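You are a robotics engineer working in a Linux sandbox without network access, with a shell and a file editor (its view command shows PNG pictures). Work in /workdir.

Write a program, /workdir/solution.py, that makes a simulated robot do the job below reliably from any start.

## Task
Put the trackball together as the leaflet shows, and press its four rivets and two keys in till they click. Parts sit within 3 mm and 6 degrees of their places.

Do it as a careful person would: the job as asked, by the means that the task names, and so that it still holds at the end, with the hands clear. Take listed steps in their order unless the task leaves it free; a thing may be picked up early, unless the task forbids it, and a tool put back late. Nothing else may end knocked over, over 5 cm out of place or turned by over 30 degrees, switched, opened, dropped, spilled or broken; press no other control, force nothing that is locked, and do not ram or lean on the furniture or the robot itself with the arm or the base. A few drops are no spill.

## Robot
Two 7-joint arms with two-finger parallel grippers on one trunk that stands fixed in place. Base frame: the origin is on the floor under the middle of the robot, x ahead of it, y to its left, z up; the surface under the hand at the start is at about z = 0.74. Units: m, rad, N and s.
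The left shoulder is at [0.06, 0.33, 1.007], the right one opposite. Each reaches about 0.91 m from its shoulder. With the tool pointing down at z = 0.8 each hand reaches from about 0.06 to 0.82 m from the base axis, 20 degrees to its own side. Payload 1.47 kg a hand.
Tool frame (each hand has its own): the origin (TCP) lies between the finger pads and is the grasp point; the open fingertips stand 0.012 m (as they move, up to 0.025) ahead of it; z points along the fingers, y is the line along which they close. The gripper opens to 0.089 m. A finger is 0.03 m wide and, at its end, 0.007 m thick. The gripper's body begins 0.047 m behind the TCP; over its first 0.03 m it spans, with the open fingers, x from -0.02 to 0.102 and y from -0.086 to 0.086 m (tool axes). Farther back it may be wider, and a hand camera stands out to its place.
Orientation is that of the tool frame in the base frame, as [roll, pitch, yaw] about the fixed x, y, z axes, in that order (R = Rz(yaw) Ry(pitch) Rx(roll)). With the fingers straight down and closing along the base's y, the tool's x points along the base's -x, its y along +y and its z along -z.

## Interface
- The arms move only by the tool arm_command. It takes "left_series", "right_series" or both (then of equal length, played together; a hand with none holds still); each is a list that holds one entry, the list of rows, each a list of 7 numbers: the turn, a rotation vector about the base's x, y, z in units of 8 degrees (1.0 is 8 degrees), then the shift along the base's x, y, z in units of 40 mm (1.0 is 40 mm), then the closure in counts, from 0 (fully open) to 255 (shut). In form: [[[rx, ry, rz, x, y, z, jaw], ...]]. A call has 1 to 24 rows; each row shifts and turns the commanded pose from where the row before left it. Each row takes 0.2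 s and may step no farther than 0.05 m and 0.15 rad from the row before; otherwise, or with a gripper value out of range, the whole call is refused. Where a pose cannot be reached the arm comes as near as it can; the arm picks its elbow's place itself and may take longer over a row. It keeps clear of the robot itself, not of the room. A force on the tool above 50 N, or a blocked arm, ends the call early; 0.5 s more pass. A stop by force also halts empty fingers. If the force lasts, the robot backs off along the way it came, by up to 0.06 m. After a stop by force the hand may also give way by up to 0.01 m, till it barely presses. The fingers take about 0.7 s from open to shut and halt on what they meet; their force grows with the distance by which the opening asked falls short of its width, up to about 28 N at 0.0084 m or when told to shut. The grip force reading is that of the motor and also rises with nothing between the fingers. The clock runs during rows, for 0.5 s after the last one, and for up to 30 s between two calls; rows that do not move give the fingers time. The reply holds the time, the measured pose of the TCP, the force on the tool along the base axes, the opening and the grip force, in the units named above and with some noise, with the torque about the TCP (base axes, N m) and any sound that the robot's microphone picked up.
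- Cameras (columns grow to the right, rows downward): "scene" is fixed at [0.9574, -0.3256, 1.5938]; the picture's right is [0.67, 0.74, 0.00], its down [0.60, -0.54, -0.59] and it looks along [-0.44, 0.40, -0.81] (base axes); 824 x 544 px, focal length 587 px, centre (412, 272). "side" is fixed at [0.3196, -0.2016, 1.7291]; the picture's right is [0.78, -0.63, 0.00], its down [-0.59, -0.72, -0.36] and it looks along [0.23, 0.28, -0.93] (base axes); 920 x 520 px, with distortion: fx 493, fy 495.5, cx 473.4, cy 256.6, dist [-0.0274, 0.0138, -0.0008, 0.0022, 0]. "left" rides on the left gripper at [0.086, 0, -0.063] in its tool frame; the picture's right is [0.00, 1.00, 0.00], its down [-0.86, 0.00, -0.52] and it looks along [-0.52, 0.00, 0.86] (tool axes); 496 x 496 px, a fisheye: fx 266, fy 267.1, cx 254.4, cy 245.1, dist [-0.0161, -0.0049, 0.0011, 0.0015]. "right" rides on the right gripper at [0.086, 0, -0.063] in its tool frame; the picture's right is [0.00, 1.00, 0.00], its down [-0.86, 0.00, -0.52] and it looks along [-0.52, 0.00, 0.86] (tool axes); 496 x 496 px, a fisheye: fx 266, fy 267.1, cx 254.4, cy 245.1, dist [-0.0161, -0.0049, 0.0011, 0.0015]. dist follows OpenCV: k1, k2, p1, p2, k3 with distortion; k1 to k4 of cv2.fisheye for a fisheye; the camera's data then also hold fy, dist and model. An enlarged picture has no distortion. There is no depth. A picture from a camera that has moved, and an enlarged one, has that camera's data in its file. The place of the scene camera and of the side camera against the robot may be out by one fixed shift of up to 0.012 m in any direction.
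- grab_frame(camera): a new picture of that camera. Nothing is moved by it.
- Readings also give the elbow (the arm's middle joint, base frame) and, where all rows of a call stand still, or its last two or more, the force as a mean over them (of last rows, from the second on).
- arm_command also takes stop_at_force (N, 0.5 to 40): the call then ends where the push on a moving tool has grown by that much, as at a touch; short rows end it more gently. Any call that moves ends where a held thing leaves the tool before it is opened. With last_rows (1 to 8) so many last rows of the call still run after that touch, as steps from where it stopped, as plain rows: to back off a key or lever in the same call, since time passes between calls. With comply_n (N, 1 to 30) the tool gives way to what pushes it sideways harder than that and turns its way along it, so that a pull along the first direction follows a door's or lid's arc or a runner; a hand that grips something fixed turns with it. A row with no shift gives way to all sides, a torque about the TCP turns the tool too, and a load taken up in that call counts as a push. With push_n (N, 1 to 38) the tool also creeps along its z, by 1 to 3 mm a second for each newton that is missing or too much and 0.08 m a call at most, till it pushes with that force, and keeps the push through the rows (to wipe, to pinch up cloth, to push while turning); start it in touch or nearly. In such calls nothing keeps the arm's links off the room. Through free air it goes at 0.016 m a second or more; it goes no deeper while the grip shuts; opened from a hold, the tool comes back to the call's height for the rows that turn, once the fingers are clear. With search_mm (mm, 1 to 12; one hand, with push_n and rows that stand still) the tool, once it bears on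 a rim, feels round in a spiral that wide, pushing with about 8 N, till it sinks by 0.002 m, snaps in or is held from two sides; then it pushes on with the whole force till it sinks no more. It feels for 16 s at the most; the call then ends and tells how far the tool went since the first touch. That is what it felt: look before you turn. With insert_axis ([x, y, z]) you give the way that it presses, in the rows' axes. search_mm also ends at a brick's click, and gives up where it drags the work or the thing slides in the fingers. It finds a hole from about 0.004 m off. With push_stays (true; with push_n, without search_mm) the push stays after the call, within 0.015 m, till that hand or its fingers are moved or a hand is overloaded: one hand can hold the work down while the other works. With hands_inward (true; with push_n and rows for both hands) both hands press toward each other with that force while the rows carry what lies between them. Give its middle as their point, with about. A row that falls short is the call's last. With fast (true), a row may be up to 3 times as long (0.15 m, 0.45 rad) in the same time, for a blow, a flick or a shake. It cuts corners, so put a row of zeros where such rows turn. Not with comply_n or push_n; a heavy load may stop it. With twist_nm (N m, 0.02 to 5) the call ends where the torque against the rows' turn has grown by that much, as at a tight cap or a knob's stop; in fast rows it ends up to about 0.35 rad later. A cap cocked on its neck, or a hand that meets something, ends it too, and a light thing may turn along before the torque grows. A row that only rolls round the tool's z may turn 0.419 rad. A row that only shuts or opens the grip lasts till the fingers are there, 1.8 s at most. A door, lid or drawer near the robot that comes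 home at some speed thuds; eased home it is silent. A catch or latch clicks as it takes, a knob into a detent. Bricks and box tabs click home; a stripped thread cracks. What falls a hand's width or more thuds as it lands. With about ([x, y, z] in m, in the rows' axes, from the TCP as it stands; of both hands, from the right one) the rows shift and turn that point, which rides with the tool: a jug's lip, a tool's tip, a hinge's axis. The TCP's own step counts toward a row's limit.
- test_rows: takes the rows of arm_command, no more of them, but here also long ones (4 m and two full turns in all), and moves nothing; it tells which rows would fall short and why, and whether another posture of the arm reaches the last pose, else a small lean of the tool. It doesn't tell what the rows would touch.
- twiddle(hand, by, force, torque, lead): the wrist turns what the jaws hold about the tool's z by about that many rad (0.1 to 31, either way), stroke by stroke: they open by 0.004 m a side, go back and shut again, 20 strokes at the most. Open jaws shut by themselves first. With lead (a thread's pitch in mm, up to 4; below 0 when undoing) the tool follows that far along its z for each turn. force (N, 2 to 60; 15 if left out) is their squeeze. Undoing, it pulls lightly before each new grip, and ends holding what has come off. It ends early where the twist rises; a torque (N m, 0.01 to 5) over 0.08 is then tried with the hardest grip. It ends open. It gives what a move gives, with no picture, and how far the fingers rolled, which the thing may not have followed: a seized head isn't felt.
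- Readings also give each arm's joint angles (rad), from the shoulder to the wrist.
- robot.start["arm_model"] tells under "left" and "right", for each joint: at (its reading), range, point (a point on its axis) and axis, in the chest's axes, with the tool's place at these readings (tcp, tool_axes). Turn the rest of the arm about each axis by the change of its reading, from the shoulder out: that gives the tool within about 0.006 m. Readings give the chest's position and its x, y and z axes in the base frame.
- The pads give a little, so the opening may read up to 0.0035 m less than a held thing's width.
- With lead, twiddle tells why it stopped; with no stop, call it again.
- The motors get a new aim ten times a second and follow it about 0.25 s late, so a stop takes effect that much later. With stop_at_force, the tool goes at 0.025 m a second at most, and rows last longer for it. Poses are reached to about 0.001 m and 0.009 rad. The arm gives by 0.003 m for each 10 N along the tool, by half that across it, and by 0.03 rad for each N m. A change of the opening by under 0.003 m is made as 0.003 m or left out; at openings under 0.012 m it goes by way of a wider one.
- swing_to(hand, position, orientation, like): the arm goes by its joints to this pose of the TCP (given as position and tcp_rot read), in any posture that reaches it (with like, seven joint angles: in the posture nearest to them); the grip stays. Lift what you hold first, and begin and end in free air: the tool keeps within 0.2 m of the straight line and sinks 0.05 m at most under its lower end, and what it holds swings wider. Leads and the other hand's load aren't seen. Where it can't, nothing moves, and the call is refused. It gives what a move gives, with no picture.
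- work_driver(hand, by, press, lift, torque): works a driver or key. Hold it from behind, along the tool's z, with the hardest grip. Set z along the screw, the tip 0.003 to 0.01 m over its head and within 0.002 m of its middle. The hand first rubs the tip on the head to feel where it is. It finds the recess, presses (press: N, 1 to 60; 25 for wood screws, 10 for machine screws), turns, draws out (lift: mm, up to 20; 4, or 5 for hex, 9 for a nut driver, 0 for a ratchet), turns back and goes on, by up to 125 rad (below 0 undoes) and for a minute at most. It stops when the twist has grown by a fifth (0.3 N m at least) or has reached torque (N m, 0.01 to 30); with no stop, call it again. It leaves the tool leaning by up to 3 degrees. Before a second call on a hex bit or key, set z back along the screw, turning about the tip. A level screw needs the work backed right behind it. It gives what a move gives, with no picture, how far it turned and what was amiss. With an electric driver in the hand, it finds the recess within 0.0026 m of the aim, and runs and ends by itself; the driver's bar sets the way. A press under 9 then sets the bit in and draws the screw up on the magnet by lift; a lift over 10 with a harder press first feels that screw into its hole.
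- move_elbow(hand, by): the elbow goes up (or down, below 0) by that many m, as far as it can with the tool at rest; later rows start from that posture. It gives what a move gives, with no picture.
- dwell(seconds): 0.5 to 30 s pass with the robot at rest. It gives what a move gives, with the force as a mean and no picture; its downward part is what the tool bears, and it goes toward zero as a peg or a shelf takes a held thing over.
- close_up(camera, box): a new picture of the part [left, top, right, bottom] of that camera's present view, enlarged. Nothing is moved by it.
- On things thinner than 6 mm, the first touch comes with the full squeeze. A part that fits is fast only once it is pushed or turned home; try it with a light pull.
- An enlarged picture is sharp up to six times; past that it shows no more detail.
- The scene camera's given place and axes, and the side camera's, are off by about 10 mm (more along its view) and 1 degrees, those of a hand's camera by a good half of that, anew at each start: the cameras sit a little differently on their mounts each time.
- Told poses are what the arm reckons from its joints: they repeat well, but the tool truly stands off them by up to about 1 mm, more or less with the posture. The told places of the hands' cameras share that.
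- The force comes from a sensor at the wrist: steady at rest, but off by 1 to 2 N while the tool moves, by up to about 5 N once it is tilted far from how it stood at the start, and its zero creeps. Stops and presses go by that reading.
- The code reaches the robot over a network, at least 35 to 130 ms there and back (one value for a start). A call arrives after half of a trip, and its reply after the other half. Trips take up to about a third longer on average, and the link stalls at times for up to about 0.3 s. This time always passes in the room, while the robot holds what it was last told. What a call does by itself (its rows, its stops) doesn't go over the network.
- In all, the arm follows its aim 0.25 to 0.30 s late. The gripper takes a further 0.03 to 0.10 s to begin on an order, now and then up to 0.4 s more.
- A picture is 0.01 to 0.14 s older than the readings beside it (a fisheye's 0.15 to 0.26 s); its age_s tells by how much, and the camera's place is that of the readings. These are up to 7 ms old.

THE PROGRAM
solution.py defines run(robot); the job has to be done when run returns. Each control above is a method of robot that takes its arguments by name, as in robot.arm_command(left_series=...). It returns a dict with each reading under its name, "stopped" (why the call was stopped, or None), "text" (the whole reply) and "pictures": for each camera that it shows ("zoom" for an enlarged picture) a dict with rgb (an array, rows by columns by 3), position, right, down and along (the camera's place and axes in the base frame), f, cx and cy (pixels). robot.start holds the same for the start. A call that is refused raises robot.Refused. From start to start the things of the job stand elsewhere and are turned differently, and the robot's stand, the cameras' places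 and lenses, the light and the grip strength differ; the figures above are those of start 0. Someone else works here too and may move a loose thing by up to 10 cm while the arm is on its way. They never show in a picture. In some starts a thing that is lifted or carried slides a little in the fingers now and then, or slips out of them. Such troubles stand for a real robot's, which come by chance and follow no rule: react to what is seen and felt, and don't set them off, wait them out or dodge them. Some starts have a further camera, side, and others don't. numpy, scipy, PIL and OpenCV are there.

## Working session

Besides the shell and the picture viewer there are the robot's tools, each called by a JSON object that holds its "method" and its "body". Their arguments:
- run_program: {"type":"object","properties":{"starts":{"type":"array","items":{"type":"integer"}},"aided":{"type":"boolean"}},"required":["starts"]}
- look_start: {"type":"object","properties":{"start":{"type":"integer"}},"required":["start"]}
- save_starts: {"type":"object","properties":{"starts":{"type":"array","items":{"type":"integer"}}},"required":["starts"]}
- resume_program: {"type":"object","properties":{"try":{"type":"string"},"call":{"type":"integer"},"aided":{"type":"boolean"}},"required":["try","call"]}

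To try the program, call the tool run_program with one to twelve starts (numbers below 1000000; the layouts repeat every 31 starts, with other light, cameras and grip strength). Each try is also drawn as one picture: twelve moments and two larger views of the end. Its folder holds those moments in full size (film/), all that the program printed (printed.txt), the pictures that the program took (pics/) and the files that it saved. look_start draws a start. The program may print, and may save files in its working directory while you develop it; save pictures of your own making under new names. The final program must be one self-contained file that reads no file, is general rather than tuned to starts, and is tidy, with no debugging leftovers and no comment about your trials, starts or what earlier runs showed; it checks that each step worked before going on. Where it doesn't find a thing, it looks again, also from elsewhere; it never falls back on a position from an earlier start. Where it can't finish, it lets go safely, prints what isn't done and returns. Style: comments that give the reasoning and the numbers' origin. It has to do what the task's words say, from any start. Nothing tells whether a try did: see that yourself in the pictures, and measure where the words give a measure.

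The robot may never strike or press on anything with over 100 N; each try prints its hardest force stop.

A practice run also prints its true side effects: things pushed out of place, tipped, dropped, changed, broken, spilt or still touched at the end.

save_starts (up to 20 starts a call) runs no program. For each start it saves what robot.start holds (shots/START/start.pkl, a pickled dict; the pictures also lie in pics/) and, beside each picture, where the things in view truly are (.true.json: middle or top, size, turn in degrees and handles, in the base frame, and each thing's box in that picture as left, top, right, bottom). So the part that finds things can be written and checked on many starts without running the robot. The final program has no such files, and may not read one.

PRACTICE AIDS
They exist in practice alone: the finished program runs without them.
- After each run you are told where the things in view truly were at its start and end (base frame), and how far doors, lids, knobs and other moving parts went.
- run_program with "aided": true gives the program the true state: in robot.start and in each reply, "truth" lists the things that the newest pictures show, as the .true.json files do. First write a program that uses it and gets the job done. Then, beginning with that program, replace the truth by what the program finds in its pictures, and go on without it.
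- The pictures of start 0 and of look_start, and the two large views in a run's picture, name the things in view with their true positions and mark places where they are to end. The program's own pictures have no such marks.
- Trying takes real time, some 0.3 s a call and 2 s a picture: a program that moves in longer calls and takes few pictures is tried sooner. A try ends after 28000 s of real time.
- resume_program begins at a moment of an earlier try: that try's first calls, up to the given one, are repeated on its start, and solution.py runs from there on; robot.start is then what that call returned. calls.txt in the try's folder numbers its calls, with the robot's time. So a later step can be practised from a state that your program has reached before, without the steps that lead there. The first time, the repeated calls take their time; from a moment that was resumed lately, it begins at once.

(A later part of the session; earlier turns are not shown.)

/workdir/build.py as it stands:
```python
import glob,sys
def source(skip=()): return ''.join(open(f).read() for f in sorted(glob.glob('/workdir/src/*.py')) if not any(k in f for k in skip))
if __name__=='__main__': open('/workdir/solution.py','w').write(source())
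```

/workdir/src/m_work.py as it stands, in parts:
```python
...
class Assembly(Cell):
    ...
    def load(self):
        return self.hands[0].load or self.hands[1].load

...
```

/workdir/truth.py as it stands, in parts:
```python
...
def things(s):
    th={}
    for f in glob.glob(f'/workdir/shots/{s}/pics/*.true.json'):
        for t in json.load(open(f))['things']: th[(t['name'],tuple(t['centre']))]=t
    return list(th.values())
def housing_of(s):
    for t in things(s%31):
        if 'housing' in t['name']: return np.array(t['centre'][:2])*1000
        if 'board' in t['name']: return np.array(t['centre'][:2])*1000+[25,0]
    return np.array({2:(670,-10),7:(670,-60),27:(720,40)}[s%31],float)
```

```bash
cd /workdir && cat src/k_cell.py src/m_work.py
```

```text
# ----------------------------------------------------------------------------------------------
# The cell: both hands, what is known to lie where, and the ways to get about and look.
# ----------------------------------------------------------------------------------------------

TABLE_MIDDLE, TABLE_HALF = np.array([-15.0, 0, 5]), (260, 500)      # where loose parts may lie


class Cell:
    def __init__(self, robot):
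        readings = dict(robot.start)
        self.hands = [Hand(robot, side, readings) for side in ("left", "right")]
        self.things, self.parked = [], []
        self.searches = 0                         # each new search looks from somewhat elsewhere

    def parts(self, name):
        return [thing for thing in self.things if thing.kind is KINDS[name]]

    def loose(self):
        return [thing for thing in self.things if thing.kind and thing.seat is None]

    def others(self, part):
        return [thing for thing in self.things if thing is not part]

    def clear_way(self, hand, start, end):
        """Whether the arm keeps its berth as the joints go from start to end. Its ends are taken as they are."""
        room = np.min(arm_room(hand, np.linspace(start, end, 25), self.others(hand.load), hand.gap), 0)
        return room.min() >= min(BERTH, room[0], room[-1])

    def fly(self, hand, T, posture):
        """Straight up to cruising height, then by the joints to T, with the other hand out of the way."""
        for other in self.hands:
            if other is not hand:
                self.park(other)
        self.parked = [other for other in self.hands if other is not hand]
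        self.travel(hand, T, posture)

    def travel(self, hand, T, posture):
        if self.things and raised(hand.tool)[2, 3] > hand.tool[2, 3] + 5:
            hand.move(raised(hand.tool))
        if not self.clear_way(hand, hand.joints, posture):
            # The way leads over postures with the arm drawn in, turned no farther out than straight ahead.
            for end in (hand.joints, posture):
                hand.swing(np.r_[hand.sign * min(hand.sign * end[0], 0), -0.1, 0, 2.0, 0, 1.2, end[6]])
        hand.swing(posture, T)

    def park(self, hand):
        if hand not in self.parked:
            T = hand.base @ shift(300, 400 * hand.sign, 1050) @ turn(Z, 180 + 60 * hand.sign) @ turn(X, 180)
            self.travel(hand, T, hand.postures(T)[0])
            self.parked.append(hand)

    def view_from(self, hand, eye, aim, heading, points, tile):
        """A view of the points with the camera at the eye, or as near to it as the arm reaches."""
        toward = unit(apply(hand.base, hand.arm.shoulder * (1, 0.6, 1)) - eye) * (1, 1, 0)
        for back, aside in itertools.product(range(0, 400, 25), (0, 25)):
            T = viewpoint(eye + back * toward, aim, heading + aside)
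            postures = hand.postures(T)[:1] if hand.spare_reach(T) > 15 else []
            if len(postures) and np.min(arm_room(hand, postures, self.things, hand.gap)) > BERTH:
                self.fly(hand, T, postures[0])
                hand.settle(0.8)
                return hand.look(points, tile)
        raise Trouble(f"the {hand.side} camera cannot be brought to look there")

    def find_housing(self):
        """Sets up the kit's frame. Until then that is the base's, in which the board's top is at 750."""
        hand = self.hands[0]
        turns = np.array([shift(z=750) @ turn(Z, a) for a in range(0, 360, 4)])
        for x, y in ((640, 0), (640, 200), (640, -200), (480, 0)):
            view = self.view_from(hand, np.array([x - 170, y / 2 + 80, 1140]), (x, y, 750), 215, square((x, y, 750), 200), 0.95)
            T = search(HOUSING, turns, [view], np.array([x, y, 768.0]), 170, 1.5, tinted=False)[0][0]
            T = fit(HOUSING, T, [view], (6, 4, 3, 2, 1.5))
            if support(HOUSING, T, view, 1.0)[0] > 0.55:
                for hand in self.hands:
                    hand.base = inv(shift(z=T[2, 3]) @ level(T))
                self.things = [Thing(solid, np.eye(4)) for solid in (HOUSING, BOARD, FIXTURES)]
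                return
        raise Trouble("the housing was not found")

    def variation(self):
        """By how many mm a panorama's viewpoints, or degrees those round a place, are moved aside this time."""
        return (0, 45, -45, 22, -22)[self.searches % 5]

    def panorama(self, hand):
        """Views of the hand's half of the table, the housing included, from four sides."""
        side, views = np.array([1, hand.sign, 1]), []
        area = side * [(x, y, 0) for x in (-235, 225) for y in (-90, 440)]
        for eye, aim, heading in (((-240, 170, 360), (-60, 170, 0), 155), ((-70, 380, 350), (-20, 150, 0), 80),
                                  ((60, 190, 390), (-20, 160, 0), 5), ((-60, -30, 350), (-20, 110, 0), -40)):
            eye = side * eye + self.variation() * unit(np.cross(side * aim - side * eye, Z))
            views.append(self.view_from(hand, eye, side * aim, hand.sign * heading, area, 0.75))
        return views

    def calibrate(self, hand, views):
        """Finds how the hand's camera truly sits and where this arm has the housing, from the housing's
        look in the views, and corrects the views."""
        seen = []
        for view in views:
            turns = np.array([turn(Z, a) for a in (-2, 0, 2)])
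            T = search(HOUSING, turns, [view], 18 * Z, 30, 1.0, tinted=False)[0][0]
            T = fit(HOUSING, T, [view], (5, 4, 3, 2, 1.5, 1, 0.7, 0.7))
            if support(HOUSING, T, view, 0.5)[0] > 0.5:
                seen.append((view.told, inv(view.T) @ T))
        if len(seen) < 3:
            raise Trouble(f"the {hand.side} camera could not be calibrated")

        def misfit(x):
            # A view places the housing to 0.3 mm and 0.002 rad; the board is level; the mount is off by some 6 mm.
            base, mount = nudge(hand.base, x[:6]), nudge(np.eye(4), x[6:])
            gaps = [gap_between(np.eye(4), base @ told @ mount @ housing) for told, housing in seen]
            return np.r_[np.ravel(gaps / np.repeat([0.3, 0.002], 3)), x[3:5] / 0.002, x[6:] / np.repeat([6, 0.012], 3)]

        x = least_squares(misfit, np.zeros(12), x_scale="jac").x
        before, hand.base, hand.mount = hand.base, nudge(hand.base, x[:6]), nudge(np.eye(4), x[6:])
        for view in views:
            view.T = hand.base @ view.told @ hand.mount
            view.screens = [(solid, hand.base @ inv(before) @ T) for solid, T in view.screens]

    def survey(self):
        """Calibrates both hands and finds everything on the table."""
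        if not self.things:
            self.find_housing()
        views = []
        for hand in self.hands:
            own = self.panorama(hand)
            self.calibrate(hand, own)
            hand.gain = np.median([balance(view) for view in own], 0)
            views += own
        self.things += find_tray(views) + find_leaflet(views)
        self.take_stock(views, TABLE_MIDDLE, TABLE_HALF)

    def take_stock(self, views, centre, half):
        """Forgets the loose parts within `half` of the centre that the views do not clearly show where
        they were, and looks there for all that are missing."""
        for part in self.loose():
            screens = screens_of(self.others(part))
            showing = [view for view in views if view.shows(square(part.middle, 8), screens).all()]
            if showing and (np.abs(part.middle - centre)[:2] < half).all():
                if match(part.solid, part.T, showing, screens) < max(0.8 * part.quality, SURE):
                    self.things.remove(part)
        for kind in KINDS.values():
            if len(self.parts(kind.name)) < kind.count:
                self.things += find(kind, kind.count - len(self.parts(kind.name)), views, self.things, centre, half)

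    def views_round(self, hand, place, half, headings):
        """Views of all within `half` mm of the place, from about 25 degrees off the vertical."""
        return [self.view_from(hand, place + half * turn(Z, heading)[:3, :3] @ (1, 0, 2.2), place, heading, square(place, half), 2)
                for heading in hand.sign * np.array(headings)]

    def look_round(self, place):
        """Takes stock within 130 mm of the place, which is farther than anyone else moves a part, and of
        the whole table if a part is still missing or doubtful."""
        place = np.clip(place, TABLE_MIDDLE - (*TABLE_HALF, 0), TABLE_MIDDLE + (*TABLE_HALF, 0))
        hand = min(self.hands, key=lambda hand: norm(apply(hand.base, hand.arm.shoulder) - place))
        self.take_stock(self.views_round(hand, place, 130, self.variation() + np.array([120, 35, -50, -140])), place, (130, 130))
        for part in self.loose():
            part.inspected |= np.abs(part.middle - place)[:2].max() < 130
        if sum(thing.seat is not None or thing.quality > SURE for thing in self.things if thing.kind) < len(STEPS):
            self.take_stock([view for hand in self.hands for view in self.panorama(hand)], TABLE_MIDDLE, TABLE_HALF)
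        self.searches += 1


# ----------------------------------------------------------------------------------------------
# The work: taking a part, laying it down another way, putting it in and pressing it home.
# ----------------------------------------------------------------------------------------------

HOVER = 38.0                                      # over its seat, every part clears all that is in the housing
GUARD_N, TOUCH_N = 6.0, 4.0                       # well above the 1 to 2 N by which a moving tool's reading errs
WEDGE_N = 12.0                                    # enough for a rivet's cone to bend the arm a millimetre aside
FINE = (2.5, 2, 1.5, 1, 0.7, 0.5)                 # how far (mm) a close fit looks for edges, round by round
PUSH_FITS = ("rivet", "key")
# How far over its seat a part meets the rim, and how far aside it may be and still pass it (mm).
MOUTHS = {"encoder": (4.1, 0.6), "idler": (4.1, 0.6), "sensor": (5.4, 0.5), "switch": (6.0, 0.5),
          "ball": (5.0, 2.0), "cover": (30.0, 1.5), "rivet": (15.0, 1.1), "key": (13.0, 0.6)}
DABS = 30


def next_spot(sight, play, misses, rise):
    """Where to dab next, sideways from where the seat was seen, after the dabs that met its rim at `misses`.
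    One camera places a seat to 0.45 mm across its line of sight and 0.8 mm along it, now and then far
    worse. A rim that is met higher than expected, by `rise`, was nearer along that line."""
    spots, along = 0.2 * np.array(list(itertools.product(range(-15, 16), repeat=2))), unit(sight[:2])
    off = (spots - 0.5 * rise * sight[:2] / min(sight[2], -0.5)) @ np.c_[along / 0.8, along[::-1] * (-1, 1) / 0.45]

    def passes(places):
        return np.exp(-(norm(np.array(places)[:, None] - spots, axis=2) / play) ** 4)

    chance = (1 + (off ** 2).sum(1) / 6) ** -4 * (1 - 0.9 * passes(misses)).prod(0)
    return spots[(passes(spots) @ chance).argmax()]


class Assembly(Cell):
    def lower(self, hand, T):
        """Down to T: quickly while the fingertips are over the tallest thing, the ball, then feeling its way."""
        over = raised(T, 115 if hand.load else 80)
        if T[2, 3] < over[2, 3] < hand.tool[2, 3] and hand.move(over)["stopped"]:
            raise Trouble("the hand was stopped on its way down")
        if hand.move(T, speed=25, stop_at_force=GUARD_N)["stopped"] and norm(hand.tool[:3, 3] - T[:3, 3]) > 2:
            raise Trouble("the hand met something on its way down")

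    def take(self, part, hold):
        """Looks at the part from close by, and picks it up if it still lies there."""
        hand, back = hold.hand, hold.tool @ shift(z=-BACK_OFF)
        self.fly(hand, raised(back), hold.posture)
        hand.set_opening(hold.width + PLAY)
        self.lower(hand, back)
        hand.settle()
        view, screens = hand.look(apply(part.T, part.solid.hull), 1.0), screens_of(self.others(part))
        # One view cannot tell how far off the part is, so it is kept at its height.
        T = fit(part.solid, part.T, [view], FINE[:5], screens, (part.T, firmness((0.6, 0.6, 0.12), 1.5)))
        off = norm(apply(T, part.solid.hull) - apply(part.T, part.solid.hull), axis=1).max()
        if off > 3.5 or match(part.solid, T, [view], screens) < (max(0.7 * part.quality, PLAUSIBLE) if part.inspected else GOOD):
            self.things.remove(part)
            raise Trouble(f"the {part.kind.name} is not where it was")
        aim = T @ inv(part.T) @ hold.tool
        self.lower(hand, aim)
        hand.set_opening(0)
        hand.load, hand.grip, hand.width = part, hold.grip @ inv(aim) @ hand.tool, hold.width
        self.check_load(hand)
        hand.move(shift(z=20) @ hand.tool, speed=50)
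        hand.move(raised(hand.tool))
        self.check_load(hand)

    def check_load(self, hand, roughly=False):
        """The opening may read 3.5 mm under the width of what is held."""
        if hand.gap < 1.2 or not (roughly or hand.width - 4 < hand.gap < hand.width + 3):
            raise Trouble(f"the {hand.load.kind.name} is not rightly in the fingers")

    def measure_grip(self, hand, view):
        """Finds the part between the pads. These square it up, but it may have slid or swivelled on them."""
        solid, tool, expected = hand.load.solid, hand.tool, hand.held
        axes, pivot = np.kron(np.eye(2), tool[:3, :3]), tool @ shift(z=tip_of(hand.gap) - 4)
        aside = unit(np.cross(tool[:3, 1], expected[:3, 3] - view.eye))
        results, shown = [], len(view.visible_outline(solid, expected, ())[0])
        for slide, swivel in itertools.product((0, -3, 3, -6, 6, -9, 9), (0, -6, 6, -13, 13)):
            T = pose(slide * aside) @ pivot @ turn(Y, swivel) @ inv(pivot) @ expected
            T = fit(solid, T, [view], FINE, (), (T, axes @ firmness(0.25 + abs(slide) / 3, (0.5, 2, 0.5)) @ axes.T))
            # Mostly it has not moved at all; and a pose that hides much of it is cheaply matched.
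            moved = gap_between(expected, T)
            doubt = 0.012 * norm(moved[:3]) + 0.006 * np.degrees(norm(moved[3:]))
            results.append((match(solid, T, [view], ()) * min(len(view.visible_outline(solid, T, ())[0]) / (0.85 * shown + 1), 1), doubt, T))
        quality, _, T = max(results, key=lambda result: result[0] - result[1])
        if quality < PLAUSIBLE:
            raise Trouble(f"the {hand.load.kind.name} cannot be made out in the fingers")
        hand.grip = inv(T) @ tool

    def bearer(self):
        """What the next parts go into: the housing, or its cover once that is on."""
        return next((cover for cover in self.parts("cover") if cover.seat is not None), self.things[0])

    def register(self, view, screens=()):
        """The shift that brings the bearer to where this view shows it. It cancels what the arm and its
        camera are off by in this posture."""
        base = self.bearer()
        screens = solids(thing for thing in self.others(base) if thing.kind and thing is not self.load()) + list(screens)
        prior = (base.T, firmness((1.5, 1.5, 0.25), (0.05, 0.05, 0.5)))
        return fit(base.solid, base.T, [view], (3.5,) + FINE, screens, prior) @ inv(base.T)

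    def load(self):
        return self.hands[0].load or self.hands[1].load

    def let_go(self, hand, away):
        """Opens the jaws just enough, and draws back by the step `away`."""
        hand.set_opening(max(hand.width, hand.gap) + PLAY)
        hand.load = None
        hand.move(pose(away) @ hand.tool, speed=40)

    def lay_down(self, hold):
        """Lets the part go once it, or a finger, touches down."""
        hand, part = hold.hand, hold.hand.load
        self.fly(hand, raised(hold.tool), hold.posture)
        self.check_load(hand, roughly=True)
        self.lower(hand, shift(z=20) @ hold.tool)
        hand.move(shift(z=-0.7) @ hold.tool, speed=15, stop_at_force=TOUCH_N)
        self.check_load(hand, roughly=True)
        self.let_go(hand, -30 * hand.tool[:3, 2])
        part.T = hold.pose

    def put_in(self, hold, seat):
        """Sets the held part into its seat. It is let go only once it is down; else it is lifted and aimed anew."""
        hand, part, over_seat = hold.hand, hold.hand.load, False
        for _ in range(3):
            if not over_seat:
                self.fly(hand, raised(hold.tool), hold.posture)
            drop = hold.pose[2, 3] - seat[2, 3]
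            self.lower(hand, shift(z=HOVER - drop) @ hold.tool)
            self.check_load(hand)
            hand.settle()
            around = apply(hand.held, part.solid.hull)[:, None] + 8 * spread(12)
            view = hand.look(np.vstack([*around, square(seat[:3, 3], 30)]), 1.0)
            self.measure_grip(hand, view)
            tool = hold.pose @ hand.grip
            over_seat = hold.room.clearance(tool[None], np.array([hand.width + PLAY]))[0] > 0 and hand.spare_reach(tool) > 3
            home = self.register(view, [(part.solid, hand.held)]) @ shift(z=-drop) @ tool
            if over_seat and self.feel_in(hand, home, drop, unit(seat[:3, 3] - view.eye)):
                self.let_go(hand, 20 * Z)
                part.T = seat
                return
            if not over_seat:
                grips = Grips([(hand.grip, hand.width, 0)])
                holds = choose(grips, seat_site([hand], hold.room, grips, part.kind, seat))
                if not holds:
                    break
                hold = holds[0]
        raise Trouble(f"the {part.kind.name} would not go in as it was held")

    def feel_in(self, hand, home, drop, sight):
        """Dabs the part down till it passes its seat's rim, lowers the tool to `drop` over its pose `home`,
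        and tells whether that worked. A seat's play is no more than the arm's scatter of half a millimetre.
        The part is lifted between dabs, because sliding it on the rim would drag the light board along."""
        def offset():
            return hand.tool[:3, 3] - home[:3, 3]

        mouth, play = MOUTHS[hand.load.kind.name]
        rims, misses, scatter, aim, rise = [mouth], [], [np.zeros(2)], np.zeros(2), 0.0
        hand.move(shift(z=mouth + 3) @ home, speed=25, stop_at_force=GUARD_N)
        while len(misses) < DABS and offset()[2] < mouth + 6:
            top, rim, floor = mouth + max(rise, 0) + 3, mouth + rise, drop + rise - 0.7
            hand.move(*(shift(*place) @ home for place in ((*offset()[:2], top), (*aim, top), (*aim, rim - 2.5))),
                      speed=12, stop_at_force=TOUCH_N)
            deep = (mouth + drop) / 2 + rise
            for force, least in ((TOUCH_N, floor), (WEDGE_N, deep)):
                if least < offset()[2] < rim - 1.4:
                    hand.move(shift(z=floor - offset()[2]) @ hand.tool, speed=12, stop_at_force=force)
            self.check_load(hand)
            if offset()[2] < deep:
                return True
            rims, misses, scatter = rims + [offset()[2]], misses + [offset()[:2]], scatter + [offset()[:2] - aim]
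            rise = np.clip(np.median(rims) - mouth, -3, 3)
            aim = next_spot(sight, play, misses, rise) - np.mean(scatter, 0)
        hand.move(shift(z=HOVER - offset()[2]) @ hand.tool, speed=40)
        return False

    def press(self, part, force):
        """Presses a rivet or key straight down with the shut fingertips, and returns what was heard."""
        top = pose(apply(part.T, part.solid.hull[:, 2].max() * Z))
        # A leaning tool presses with the edge of its tips.
        grips = Grips([(turn(Y, 180 + pitch) @ shift(15 * np.sign(pitch), 0, -tip_of(0.0)), 0.0, abs(pitch) / 10)
                       for pitch in range(-50, 51, 10)])
        holds = choose(grips, Site(self.hands, Room(self.others(part), top[:3, 3]), grips, top @ np.array(SPINS), False))
        if not holds:
            raise Trouble(f"the {part.kind.name} cannot be reached to press it")
        hand, tool = holds[0].hand, holds[0].tool
        self.fly(hand, raised(tool), holds[0].posture)
        hand.set_opening(0)
        self.lower(hand, shift(z=6) @ tool)
        hand.sounds.clear()
        # A stretched arm gives by up to 0.7 mm for each newton; the stroke is long enough to end by its force.
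        hand.move(shift(z=-3 - 0.7 * force) @ tool, speed=8, stop_at_force=force)
        hand.move(shift(z=25) @ hand.tool, speed=40)
        return list(hand.sounds)
```

```bash
cd /workdir && cat src/n_job.py src/p_run.py dev.py
```

```text
# ----------------------------------------------------------------------------------------------
# The job: the leaflet's steps in their order, each checked, and tried again if it did not work.
# ----------------------------------------------------------------------------------------------

TRIES = 12                                        # moves toward one step, before the job is given up
SNUG = 11.0                                       # a hold costs about this with half a millimetre of room
PRESSES_N = (22, 30, 38)                          # push fits take 6 to 30 N; the gentlest press comes first
# All rivets go in before the first is pressed, so that the cover can still shift to line up its holes.
TASKS = [(verb, step) for name in dict(STEPS) for verb in ("put in", "press")[:1 + (name in PUSH_FITS)]
         for step in range(len(STEPS)) if STEPS[step][0] == name]


def off_seat(part, seat):
    """How far the part is from its seat: sideways and upward (mm), and in degrees."""
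    step = part.T[:3, 3] - seat[:3, 3]
    if len(part.kind.twins) <= 2:
        return norm(step[:2]), step[2], min(np.degrees(norm(gap_between(part.T @ twin, seat)[3:])) for twin in part.kind.twins)
    axis = 2 if part.solid is RIVET else 0
    return norm(step[:2]), step[2], angle((part.T @ part.kind.twins)[:, :3, axis], seat[:3, axis]).min()


def sits(part, seat):
    """Whether the part is in its seat by well under the 3 mm and 6 degrees that are allowed. The tilt of
    a small part is not seen that well, but its height gives it away. The cover gets down only round
    the posts. A rivet or key that is yet to be pressed stands proud, and may lean in its hole."""
    aside, up, turned = off_seat(part, seat)
    if part.kind.name in PUSH_FITS:
        return aside < 2.5 and -2 < up < 5 and turned < 10
    return (abs(up) < 1.8 and aside < (8 if part.solid is COVER else 2.2)
            and turned < {BALL: 180, SWITCH: 8}.get(part.solid, 4.5))


def on_housing(thing):
    return np.abs(thing.middle[:2]).max() < 75


class Job(Assembly):
    def __init__(self, robot):
        super().__init__(robot)
        self.placed, self.pressed = {}, set()     # the parts that sit, by their steps; the steps pressed home
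        self.heard = {}                           # by steps, the sounds since the part was put in
        self.last_pick, self.failed_grips = None, []
        self.focus = np.zeros(3)                  # where the work is, and so where to look if it goes wrong

    def left_to_do(self):
        return [(verb, step) for verb, step in TASKS if step not in (self.pressed if verb == "press" else self.placed)]

    def seat(self, step):
        """Rivets and keys go into the cover as it lies, within its play on the posts."""
        name, seat = STEPS[step]
        return level((self.bearer() if name in PUSH_FITS else self.things[0]).T) @ seat

    def grips_for(self, name):
        """The kind's grips, those like one that has failed made dearer."""
        grips = copy.copy(grips_of(name))
        for failed in [T for kind, T in self.failed_grips if kind == name]:
            grips.cost = grips.cost + 3 * np.exp(-norm((grips.T - failed)[:, :3] * (1, 1, 1, 0.1), axis=(1, 2)))
        return grips

    def source(self, part, grips, slant=0):
        return lying_site(self.hands, Room(self.others(part), part.middle), grips, part, slant)

    def pick(self, part, hold):
        self.last_pick, self.focus = (part, hold), part.middle
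        self.take(part, hold)

    def shift_part(self, part, holds):
        self.pick(part, holds[0])
        self.lay_down(holds[1])

    def place(self, step, tried):
        """One move toward the step: it puts a part in, or lays it down better, or clears another away."""
        name, seat = STEPS[step][0], self.seat(step)
        loose = [part for part in self.parts(name) if part.seat is None]
        for part in loose:
            if part.quality > SURE and sits(part, seat):
                part.seat, self.placed[step] = seat, part
                return
        if self.clear_away(sorted((thing for thing in self.loose() if on_housing(thing) and thing not in loose),
                                  key=lambda thing: -thing.middle[2])):
            return
        if not loose:
            raise Trouble(f"no {name} is to be seen")
        grips, options = self.grips_for(name), []
        for part in loose:
            if not options or norm(part.middle[:2]) < 130 or norm(options[-1][0].middle[:2]) < 130:
                goal = seat_site(self.hands, Room(self.others(part), seat[:3, 3]), grips, part.kind, seat)
            options.append((part, self.source(part, grips), goal))
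        # A hold that has hardly any room in the seat is used only if laying the part down anew does not help.
        for limit in [SNUG] * (tried < TRIES / 2) + [np.inf]:
            limited = [(part, source, goal.below(limit - grips.cost)) for part, source, goal in options]
            if self.put_directly(step, grips, limited) or self.turn_over(grips, limited):
                return
        if not self.turn_over(grips, ((part, self.source(part, grips, slant), goal)
                                      for slant in (1, -1) for part, _, goal in options)):
            self.make_room(loose[0])

    def put_directly(self, step, grips, options):
        """Puts in the handiest of the parts, if there is a grip that serves both where it lies and in the seat."""
        plans = [(part, holds) for part, *sites in options for holds in [choose(grips, *sites)] if holds]
        if not plans:
            return False
        # A part that lies in the housing or on the cover is in the way of the others.
        part, (here, there) = min(plans, key=lambda plan: plan[1][0].cost + plan[1][1].cost - 20 * on_housing(plan[0]))
        self.pick(part, here)
        there.hand.sounds.clear()
        self.put_in(there, self.seat(step))
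        part.seat, self.placed[step] = self.seat(step), part
        self.heard[step] = list(there.hand.sounds)
        self.audit(there.hand)
        return True

    def turn_over(self, grips, options):
        """Lays the first of the parts that allows it down so that it can then be taken for its seat."""
        for part, source, goal in options:
            holds = choose(grips, source) and plan_rest(self.hands, grips, part, self.others(part), source, goal)
            if holds:
                self.shift_part(part, holds)
                return True
        return False

    def make_room(self, stuck):
        """Clears a neighbour away from a part that cannot be gripped; if there is none, the part was misjudged."""
        apart = {thing: norm(thing.middle - stuck.middle) - thing.kind.size for thing in self.loose() if thing is not stuck}
        if not self.clear_away(sorted((thing for thing in apart if apart[thing] < 90), key=apart.get)):
            self.focus = stuck.middle
            self.things.remove(stuck)
            raise Trouble(f"the {stuck.kind.name} cannot be gripped where it seems to lie")

    def clear_away(self, parts):
        """Lays the first of the parts that can be gripped down elsewhere, and tells whether there was one."""
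        for part in parts:
            grips = self.grips_for(part.kind.name)
            holds = plan_rest(self.hands, grips, part, self.others(part), self.source(part, grips), None)
            if holds:
                self.shift_part(part, holds)
                return True
        return False

    def follow(self, views):
        """Finds the bearer anew and returns how it has moved: the board may slide, and the cover has play."""
        base, (housing, *board) = self.bearer(), self.things[:3]
        before = level(base.T)
        base.T = fit(base.solid, base.T, views, (5, 4, 3) + FINE[:4], screens_of(self.others(base)))
        housing.T = level(housing.T)
        # The views of one hand alone are out by up to 1.6 mm, which is no reason to doubt the board's place.
        if norm(apply(housing.T, HOUSING.hull) - apply(board[0].T, HOUSING.hull), axis=1).max() > 3:
            for thing in board:
                thing.T = housing.T
        return level(base.T) @ inv(before)

    def confirm(self, step, views):
        """Whether the views show the step's part in its seat, rather than lying some other way there."""
        part, seat = self.placed[step], self.seat(step)
        screens = screens_of(self.others(part))
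        part.T = fit(part.solid, part.T, views, (3,) + FINE[:5], screens, (part.T, firmness(2, 4)))
        part.quality = match(part.solid, part.T, views, screens)
        if part.quality < GOOD:
            quality, T = examine(part.kind, seat[:3, 3], views, self.others(part))
            if quality > part.quality + 0.05:
                part.quality, part.T = quality, part.kind.squared(T)
        return part.quality > SURE and sits(part, seat)

    def audit(self, hand):
        """Looks at the housing from three sides, and checks that all that has been put in, as far as it
        shows, sits in its place. What does not counts as loose again, and so does the ball over it."""
        self.focus = np.zeros(3)
        views = self.views_round(hand, 30 * Z, 95, (135, 35, -75))
        moved, base = self.follow(views), self.bearer()
        for view in views:
            view.T = inv(self.register(view)) @ view.T
        borne = [step for step, part in self.placed.items() if (part.kind.name in PUSH_FITS) == (base.solid is COVER)]
        for step in borne:
            self.placed[step].T = moved @ self.placed[step].T
        # The cover is judged till the first rivet shows that it is on rightly.
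        wrong = [step for step in borne or [max(self.placed)] if not self.confirm(step, views)]
        if wrong:
            names = ", ".join(STEPS[step][0] for step in wrong)
            for step in [step for step in self.placed if step in wrong or step > min(wrong) and STEPS[step][0] == "ball"]:
                self.placed.pop(step).seat = None
                self.pressed.discard(step)
            raise Trouble(f"not in its place: {names}")

    def press_home(self, step, tried):
        part = self.placed[step]
        if tried:
            self.audit(self.hands[tried % 2])
        self.heard[step] = self.heard.get(step, []) + self.press(part, PRESSES_N[min(tried, len(PRESSES_N) - 1)])
        if not any(word in sound for sound in self.heard[step] for word in ("snap", "click")):
            raise Trouble(f"the {part.kind.name} did not click")
        self.pressed.add(step)

    def free_hands(self):
        """Puts what a hand still holds back where it was taken from, or failing that straight down."""
        for hand in [hand for hand in self.hands if hand.load]:
            self.things.remove(hand.load)
            hold = self.last_pick[1]
            with contextlib.suppress(Trouble):
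                if hand.gap > 1.2 and norm(hand.tool[:3, 3] - hold.tool[:3, 3]) > 5:
                    self.lay_down(hold)
            self.focus = apply(hand.tool, 20 * Z)
            if hand.load:
                if hand.gap > 1.2:
                    hand.move(raised(hand.tool, TABLE_Z), speed=25, stop_at_force=TOUCH_N)
                self.let_go(hand, 20 * Z)

    def recover(self):
        if self.last_pick:
            self.failed_grips.append((self.last_pick[0].kind.name, self.last_pick[1].grip))
        self.free_hands()
        self.look_round(self.focus)

    def assemble(self):
        """A part that cannot be put in ends the job; one that sits but gives no click does not hold up the rest."""
        tries, amiss = dict.fromkeys(TASKS, 0), False
        while True:
            tasks = [task for task in self.left_to_do() if task[0] != "press" or tries[task] <= len(PRESSES_N)]
            if not tasks or tries[tasks[0]] == TRIES:
                return
            verb, step = task = tasks[0]
            tries[task] += 1
            try:
                if amiss:
                    self.recover()
                amiss, self.last_pick = False, None
                if verb == "press":
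                    self.press_home(step, tries[task] - 1)
                else:
                    self.place(step, tries[task] - 1)
                if len(tasks) == 1:
                    self.audit(self.hands[0])
            except Trouble as trouble:
                print(f"Step {step + 1}, {verb} the {STEPS[step][0]}: {trouble}.")
                amiss = True


def run(robot):
    job = Job(robot)
    while job.searches < 3:
        try:
            job.survey()
        except Trouble as trouble:
            print(f"Looking over the table: {trouble}.")
            job.searches += 1
        else:
            job.assemble()
            break
    with contextlib.suppress(Trouble):
        job.free_hands()
    for hand in job.hands:
        with contextlib.suppress(Trouble):
            job.park(hand)
    left = [f"{verb} the {STEPS[step][0]} (step {step + 1})" for verb, step in job.left_to_do()]
    print(f"Not done: {'; '.join(left)}." if left else "The trackball is together, and its rivets and keys have clicked.")
# development helpers, appended to the sources
import pickle,time
np.set_printoptions(precision=2,suppress=True,linewidth=170)
def pack(v): return dict(rgb=v.rgb,T=v.T,told=v.told,f=v.f,cx=v.middle[0]+.5,cy=v.middle[1]+.5,gain=v.gain,screens=[(2*abs(s.prisms[1].T[1,3])-7,T) for s,T in v.screens[:1]])
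def unpack(d):
    v=View(d,d['T'],d['gain'],[(gripper(round(g*2)/2),T) for g,T in d['screens']]); v.told=d['told']; return v
def overlay(v,items,size=None,crop=None):
    im=(255*(v.rgb/255.)**.75).astype('u1'); k=1; o=np.zeros(2)
    if crop is not None:
        u=v.project(crop[0]); r=crop[1]*v.f/norm(crop[0]-v.eye); k=size/(2*r); o=u-r
        im=cv2.warpAffine(im,np.array([[k,0,-o[0]*k],[0,k,-o[1]*k]]),(size,size),flags=cv2.INTER_CUBIC)
    elif size: k=size/im.shape[1]; o=np.full(2,-.5+.5/k); im=cv2.resize(im,None,fx=k,fy=k,interpolation=cv2.INTER_AREA)
    for j,(s,T) in enumerate(items):
        P=apply(T,s.outline(apply(inv(T),v.eye))[0])
        for u in (v.project(P)-o)*k:
            if abs(u).max()<5000: cv2.circle(im,tuple(np.round(u*16).astype(int)),11,[(255,0,255),(0,255,255),(255,60,0)][j%3],-1,cv2.LINE_AA,4)
    return im
def sheet(ims,out,cols):
    ims=list(ims)
    while len(ims)%cols: ims.append(ims[0]*0)
    cv2.imwrite(out,np.vstack([np.hstack(ims[i:i+cols]) for i in range(0,len(ims),cols)])[...,::-1])
def resumed(robot,run):
    D=pickle.load(open(f'/workdir/runs/{run}/log.pkl','rb')); now=dict(robot.start)
    class Rb:
        start=D['start']
        def __getattr__(s,k): return getattr(robot,k)
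    c=Job(Rb()); c.hands[0].readings.update({k:v for k,v in now.items() if k!='pictures'})
    for h,(b,m) in zip(c.hands,D['cal']): h.base,h.mount=b,m
    c.views=[unpack(d) for d in D['views']]
    for v in c.views: balance(v)
    c.things=[Thing(solid,np.eye(4)) for solid in (HOUSING,BOARD,FIXTURES)]+find_tray(c.views)+find_leaflet(c.views)
    c.hands[0].gain,c.hands[1].gain=c.views[0].gain,c.views[-1].gain
    return c

IMS=[]
def jpack(v):
    d=pack(v); d['rgb']=cv2.imencode('.jpg',v.rgb,[1,97,cv2.IMWRITE_JPEG_SAMPLING_FACTOR,cv2.IMWRITE_JPEG_SAMPLING_FACTOR_444])[1]; return d
def junpack(d):
    d=dict(d); d['rgb']=cv2.imdecode(d['rgb'],1); return unpack(d)
def state_of(c):
    return dict(things=[(t.kind.name if t.kind else SOLIDS.index(t.solid),t.T,t.quality,t.seat) for t in c.things],done={k:c.things.index(t) for k,t in c.placed.items()},
        hands=[(h.base,h.mount,h.gain,h.closure,h in c.parked) for h in c.hands],failed=list(c.failed_grips),pressed=set(c.pressed),heard=dict(c.heard),
        loads=[(c.things.index(h.load) if h.load in c.things else None,h.grip,h.width) for h in c.hands],readings=dict(c.hands[0].readings,arm_model=None,pictures=None,text=None))
def record(tag,c,**d):
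    with open('rec.pkl','ab') as f: pickle.dump(dict(tag=tag,call=CALLS[0],state=state_of(c),**d),f)
def trace():
    """wraps the sources with prints, pictures and records"""
    import resource,builtins
    LOG=open('log.txt','w')
    def log(*a): builtins.print(*a,file=LOG,flush=True)
    def tee(*a): log(*a); builtins.print(*[str(x)[:110] for x in a])
    globals()['print']=tee
    DAB=[]
    play,look=Hand.play,Hand.look
    def r1(a): return np.round(a,1).tolist()
    def play2(h,rows,**o):
        r=play(h,rows,**o)
        if FEEL: DAB.append((o.get('stop_at_force',0),bool(r['stopped']),h.tool[:3,3]-FEEL[0][:3,3],np.array(rows)[:,3:6].sum(0)*40,r[h.side+'_ft_force']))
        elif r['stopped']:
            st=(r['stopped'] or '').split('): ')[-1]; st='FORCE' if 'changed by as much' in st else st[:70]
            log(f"    [{CALLS[0]}]",'search' if 'search_mm' in o else o.get('stop_at_force',''),st,'tip',r1(apply(h.tool,tip_of(h.gap)*Z)),'gap',round(h.gap,1))
        return r
    Hand.play=play2
    def wrap(name,after,before=None):
        f=getattr(Job,name)
        def g(c,*a,**k):
            pre=before(c,*a) if before else None
            try: r=f(c,*a,**k)
            except Trouble as e: r=e
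            after(c,r,pre,*a)
            if isinstance(r,Trouble): raise r
            return r
        setattr(Job,name,g)
    def shot(v,items):
        im=overlay(v,items,300); im=cv2.copyMakeBorder(im[:300],0,max(300-len(im),0),0,0,0); n=N[0]; N[0]+=1
        cv2.putText(im,str(n),(3,18),0,.6,(0,255,0),2)
        if n%20==0: IMS.clear()
        IMS.append(im); sheet(IMS,f'steps{n//20}.jpg',5); return n
    N=[0]; LAST=[]; FEEL=[]
    def look2(h,*a):
        h.last=look(h,*a); LAST.append(h.last); del LAST[:-4]; return h.last
    Hand.look=look2
    def grip_after(c,r,pre,h,v):
        record('grip',c,view=jpack(v),side=h.side,pre=pre)
        log('  held',r1(gap_between(inv(pre),inv(h.grip))*[1,1,1,57,57,57]),round(match(h.load.solid,h.held,[v],()),2),'pic',shot(v,[(h.load.solid,h.held)]))
    wrap('measure_grip',grip_after,lambda c,h,v:h.grip.copy())
    def took(c,r,pre,part,hold):
        h=hold.hand; T=fit(part.solid,part.T,[h.last],FINE[:5],screens_of(c.others(part)),(part.T,firmness((0.6,0.6,0.12),1.5)))
        record('take',c,view=jpack(h.last),side=h.side,part=(part.kind.name,part.T),tool=hold.tool)
        log('  took',part.kind.name,r1(part.middle),h.side,round(hold.width,1),'gap',round(h.gap,1),'lean',round(angle(hold.tool[:3,2],-Z)),'cost',round(hold.cost,1),'match',round(match(part.solid,T,[h.last],screens_of(c.others(part))),2),'of',round(part.quality,2),'off',r1(T[:3,3]-part.T[:3,3]),'pic',shot(h.last,[(part.solid,T)]),r or '')
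    wrap('take',took)
    def audited(c,r,pre,h):
        record('audit',c,views=[jpack(v) for v in LAST[-3:]],pre=pre[1]); cov=8 in pre[0]
        log('  audit',' '.join(f"{k}:{p.quality:.2f}/{o[0]:.1f},{o[1]:.1f},{o[2]:.0f}" for k,p in pre[0].items() if not(cov and k<8) for o in [off_seat(p,level(pre[2].T if k>8 else c.things[0].T)@STEPS[k][1])]),'base',r1(gap_between(np.eye(4),pre[2].T)[[0,1,5]]*[1,1,57]),'pic',shot(LAST[-2],[(p.solid,p.T) for k,p in pre[0].items() if not(cov and k<8)]))
    reg=Job.register
    def register(c,v,screens=()):
        M=reg(c,v,screens)
        if len(screens): log('  register',r1(gap_between(c.bearer().T,M@c.bearer().T)[[0,1,2,5]]*[1,1,1,57]))
        return M
    Job.register=register
    wrap('audit',audited,lambda c,h:(dict(c.placed),state_of(c),c.bearer()))
    def announce(c,step,*a):
        log('==',step,STEPS[step][0],*a,'t',round(c.hands[0].readings['time_s']),'call',CALLS[0],'cpu',round(time.process_time()),'MB',resource.getrusage(0).ru_maxrss//1024); record('step',c,step=step)
    wrap('place',lambda *a:0,announce); wrap('press_home',lambda *a:0,announce)
    call0=Hand.call
    def call(h,*a,**k):
        try: r=call0(h,*a,**k)
        except Refusal as e: log('    REFUSED',str(e)[:200]); raise
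        finally: CALLS[0]+=1
        if r.get('heard'): log(f'    [{CALLS[0]}] HEARD',r['heard'],'tip',r1(apply(h.tool,tip_of(h.gap)*Z)))
        return r
    Hand.call=call
    def felt(c,r,pre,h,home,drop,sight):
        FEEL.clear(); a=unit(sight*(1,1,0)); M=np.array([a,np.cross(Z,a),Z])
        record('feel',c,side=h.side,kind=pre[0],home=home,drop=drop,sight=sight,dabs=list(DAB),ok=r is True,grip=pre[1])
        show=[f"{'!' if f>10 else ''}{'%.1f,%.1f,%.1f'%tuple(M@p)}{'' if s else '~'}" for f,s,p,_,_ in DAB[1:]]
        log('  feel',r,len(show),'drop',round(drop,1),'lean',round(angle(home[:3,2],-Z)),'|',' '.join(show if len(show)<9 else show[:4]+['..']+show[-4:]))
    wrap('feel_in',felt,lambda c,h,home,*a:(FEEL.append(home),DAB.clear(),(h.load.kind.name,h.grip.copy()))[2])
    wrap('lay_down',lambda c,r,pre,hold: log('  laid down',r1(hold.pose[:3,3]),'lean',round(angle(hold.tool[:3,2],-Z)),r or ''))
    def stocked(c,r,pre,views,centre,half):
        log('  stock',len(views),'gone',[t.kind.name for t in pre[0] if t not in c.things],'new',' '.join(f"{t.kind.name[:3]}{t.middle.round().astype(int).tolist()}{t.quality:.2f}/{angle(t.T[:3,2],Z):.0f}".replace(' ','') for t in c.things if t not in pre[0]))
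        record('stock',c,views=[jpack(v) for v in views],pre=pre[1],centre=centre,half=half)
    wrap('take_stock',stocked,lambda c,*a:(list(c.things),state_of(c)))
CALLS=[0]
SOLIDS=[HOUSING,BOARD,FIXTURES,TRAY,LEAFLET]
def load_state(c,S):
    c.things=[]
    for k,T,q,seat in S['things']:
        t=Thing(KINDS[k].solid,T,KINDS[k],q) if k in KINDS else Thing(SOLIDS[k],T); t.seat=seat; c.things.append(t)
    c.placed={k:c.things[i] for k,i in S['done'].items()}; c.failed_grips=S['failed']; c.pressed=S['pressed']; c.heard=S['heard']
    for h,(b,m,g,cl,p),(i,grip,w) in zip(c.hands,S['hands'],S['loads']): h.base,h.mount,h.gain,h.closure,h.load,h.grip,h.width=b,m,g,cl,(None if i is None else c.things[i]),grip,w
    c.parked=[h for h,x in zip(c.hands,S['hands']) if x[4]]
def records(run):
    with open(f'/workdir/runs/{run}/rec.pkl','rb') as f:
        while True:
            try: yield pickle.load(f)
            except EOFError: return
```

```bash
cd /workdir && cat t8.py lib.py data.py bad.py pick.py; mkdir -p v/bak && cp v/found*.pkl v/bak/; python3 mk.py full.py; (time python3 t8.py 12 13 14 15) 2>&1 | tail -30
```

```text
import build,sys,truth; exec(build.source()); exec(open('dev.py').read()); exec(open('data.py').read())
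N={'encoder':'encoder','idler':'idler','sensor':'sensor','switch':'switch','key':'key','rivet':'rivet','yellow ball':'ball','cover':'cover'}
for s in map(int,sys.argv[1:]):
    D,V=load(s); H=np.r_[truth.housing_of(s),750]; t0=time.process_time()
    for v in V: balance(v)
    W=[Thing(BOARD,np.eye(4)),Thing(HOUSING,np.eye(4)),Thing(FIXTURES,np.eye(4)),Thing(TRAY,shift(117.5,422,-10)),Thing(LEAFLET,shift(215,-40,-10))]
    tr=[(N[k],np.array(t['centre'])*1000-H) for t in truth.things(s) for k in N if k in t['name']]; line=''
    for kind in KINDS.values():
        t1=time.process_time(); F=find(kind,kind.count,V,W,np.array([-15.,0,5]),(235,445)); line+=f' {kind.name}({time.process_time()-t1:.0f}s)'
        for th in F:
            q=th.quality; W.append(th); e=min([norm(th.middle-c) for k,c in tr if k==kind.name]+[99]); line+=f' {q:.2f}'+(f'!!{e:.0f}@{th.middle.round()}' if e>2.5 else '')
        if len(F)<kind.count: line+=' MISSING'
    print(s,line,flush=True)
    pickle.dump([(t.kind.name,t.T) for t in W if t.kind],open(f'v/found{s}.pkl','wb'))
import build,pickle,sys,time
exec(build.source()+open('/workdir/dev.py').read())
class FakeRobot:
    class Refused(Exception): pass
    def __init__(s,n): s.start=pickle.load(open(f'/workdir/shots/{n}/start.pkl','rb'))
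def job_at(S,n=1):
    c=Job(FakeRobot(n)); load_state(c,S); c.hands[0].readings.update({k:v for k,v in S['readings'].items() if v is not None}); return c
exec(open('/workdir/data.py').read())
def job_of(s,views=False):
    D=pickle.load(open(RUNS[s],'rb'))
    class Rb: start=D['start']; Refused=FakeRobot.Refused
    c=Job(Rb())
    for h,(b,m) in zip(c.hands,D['cal']): h.base,h.mount=b,m
    c.things=[Thing(x,np.eye(4)) for x in (HOUSING,BOARD,FIXTURES)]+[Thing(x,T) for x,T in zip((TRAY,LEAFLET),pickle.load(open(f'/workdir/v/furn{s}.pkl','rb')))]
    c.things+=[Thing(KINDS[k].solid,KINDS[k].squared(T),KINDS[k],.7) for k,T in pickle.load(open(f'/workdir/v/found{s}.pkl','rb'))]
    if views:
        c.views=[unpack(d) for d in D['views']]
        for v in c.views: balance(v)
    return c
import glob,re
RUNS={int(re.search(r'start(\d+)',f)[1]):f for f in sorted(glob.glob('/workdir/runs/01[5-6]_start*/log.pkl')+glob.glob('/workdir/runs/02[34]_start*/log.pkl'))}
def load(s):
    D=pickle.load(open(RUNS[s],'rb')); return D,[unpack(d) for d in D['views']]
import sys,re
# python3 bad.py RUN START... : the blocks of a log that ended in trouble
run=sys.argv[1]; skip=[a[1:] for a in sys.argv[2:] if a[0]=='-']
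import os
for s in [a for a in sys.argv[2:] if a[0]!='-']:
    d=f'runs/{run}_start{s}/'; txt=open(d+('log.txt' if os.path.exists(d+'log.txt') else 'printed.txt')).read()
    print('#',s)
    for b in txt.split('== ')[1:]:
        m=re.search(r'^Step .*',b,re.M)
        if m and not any(k in m.group(0) for k in skip):
            b=re.sub(r' cpu \d+ MB \d+','',b); b=re.sub(r'.*REFUSED.*\n','',b); b=b.replace('; the commanded pose is now the measured o','').replace('it sank and bears again, or is held from two sides; the commanded pose','SANK').replace(', ',',')
            print('==',re.sub(r' +',' ',b).strip()[:1500])
import sys,cv2,numpy as np
# python3 pick.py out cols RUN:START:n,n,... : step pictures side by side
ims=[]
for a in sys.argv[3:]:
    run,s,ns=a.split(':')
    for n in map(int,ns.split(',')):
        im=cv2.imread(f'runs/{run}_start{s}/steps{n//20}.jpg'); k=n%20
        im=im[k//5*300:k//5*300+300,k%5*300:k%5*300+300].copy(); cv2.putText(im,s,(260,18),0,.6,(0,255,255),2); ims.append(im)
c=int(sys.argv[2])
while len(ims)%c: ims.append(ims[0]*0)
cv2.imwrite(sys.argv[1],np.vstack([np.hstack(ims[i:i+c]) for i in range(0,len(ims),c)]))
12  ball(1s) 0.85 cover(3s) 0.86 switch(2s) 0.81 0.79 encoder(17s) 0.78 MISSING sensor(4s) 0.82 0.79 rivet(6s) 0.75 0.71 0.68 0.66 idler(3s) 0.71 key(10s) 0.67 0.66
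13  ball(1s) 0.82 cover(3s) 0.88 switch(3s) 0.68 0.68 encoder(3s) 0.70 0.69 sensor(7s) 0.74 0.68 rivet(7s) 0.84 0.82 0.67 0.63 idler(7s) 0.64 key(6s) 0.69 0.67
14  ball(1s) 0.76 cover(3s) 0.82 switch(4s) 0.83 0.67 encoder(2s) 0.74 0.72 sensor(5s) 0.76 0.72 rivet(8s) 0.80 0.75 0.66 0.62 idler(9s) 0.62 key(9s) 0.67 0.66
15  ball(1s) 0.73 cover(2s) 0.85 switch(2s) 0.69 0.69 encoder(8s) 0.68 0.67 sensor(36s) 0.81 MISSING rivet(6s) 0.82 0.79 0.68 0.67 idler(6s) 0.62 key(6s) 0.72 0.67

real	2m43.458s
user	3m5.408s
sys	0m6.960s
```

```bash
cd /workdir && python3 - <<'E'
import pickle,numpy as np,truth
np.set_printoptions(precision=1,suppress=True)
for s in (12,15):
    H=np.r_[truth.housing_of(s),750]
    print(s,[(k,T[:3,3]) for k,T in pickle.load(open(f'v/bak/found{s}.pkl','rb')) if k in('encoder','sensor')])
    print('  now',[(k,T[:3,3]) for k,T in pickle.load(open(f'v/found{s}.pkl','rb')) if k in('encoder','sensor')])
    print('  truth',[(t['name'],np.array(t['centre'])*1000-H) for t in truth.things(s) if 'encoder' in t['name'] or 'sensor' in t['name']])
E
cat t9.py
```

```text
12 [('encoder', array([-177.3,  -48.8,    6. ])), ('encoder', array([ 90.9, 338. ,   0.4])), ('sensor', array([-144.1,  218.2,   16.7])), ('sensor', array([144.2, 155.1,   6.6]))]
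  now [('encoder', array([-177.3,  -48.8,    6. ])), ('sensor', array([-144.1,  218.2,   16.7])), ('sensor', array([144.2, 155.1,   6.6]))]
  truth [('encoder roller', array([ 87., 337.,   0.])), ('encoder roller', array([-180.,  -51.,    6.])), ('optical sensor', array([-144.,  216.,   16.])), ('optical sensor', array([142., 155.,   6.]))]
15 [('encoder', array([-134.2,  205. ,   10.2])), ('encoder', array([-132.7,  136. ,   10.2])), ('sensor', array([-122. ,   -0.1,   16. ])), ('sensor', array([ 32.1, 336.8,   1.1]))]
  now [('encoder', array([-134.2,  205. ,   10.2])), ('encoder', array([-132.7,  136. ,   10.2])), ('sensor', array([-122. ,   -0.1,   16. ]))]
  truth [('encoder roller', array([-136.,  134.,   10.])), ('encoder roller', array([-132.,  207.,   10.])), ('optical sensor', array([ 30., 336.,   1.])), ('optical sensor', array([-121.,    1.,   16.]))]
import build,sys,truth; exec(build.source()); exec(open('dev.py').read()); exec(open('data.py').read())
N={'encoder':'encoder','idler':'idler','sensor':'sensor','switch':'switch','key':'key','rivet':'rivet','yellow ball':'ball','cover':'cover'}
ims=[]
for s in map(int,sys.argv[1:]):
    D,V=load(s); H=np.r_[truth.housing_of(s),750]; F=[Thing(KINDS[k].solid,T,KINDS[k]) for k,T in pickle.load(open(f'v/found{s}.pkl','rb'))]
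    for t in truth.things(s):
        k=[N[k] for k in N if k in t['name']]; c=np.array(t['centre'])*1000-H
        if k and min([norm(f.middle-c) for f in F if f.kind.name==k[0]]+[99])>2.5:
            print(s,k,c,t['tilt']); vs=sorted([v for v in V if v.shows(square(c,15)).all()],key=lambda v:norm(v.eye-c))[:5]
            ims+=[overlay(v,solids(F),240,(c,40)) for v in vs]+[np.zeros((240,240,3),'u1')]*(5-len(vs))
sheet(ims,'v/m0.png',5)
```

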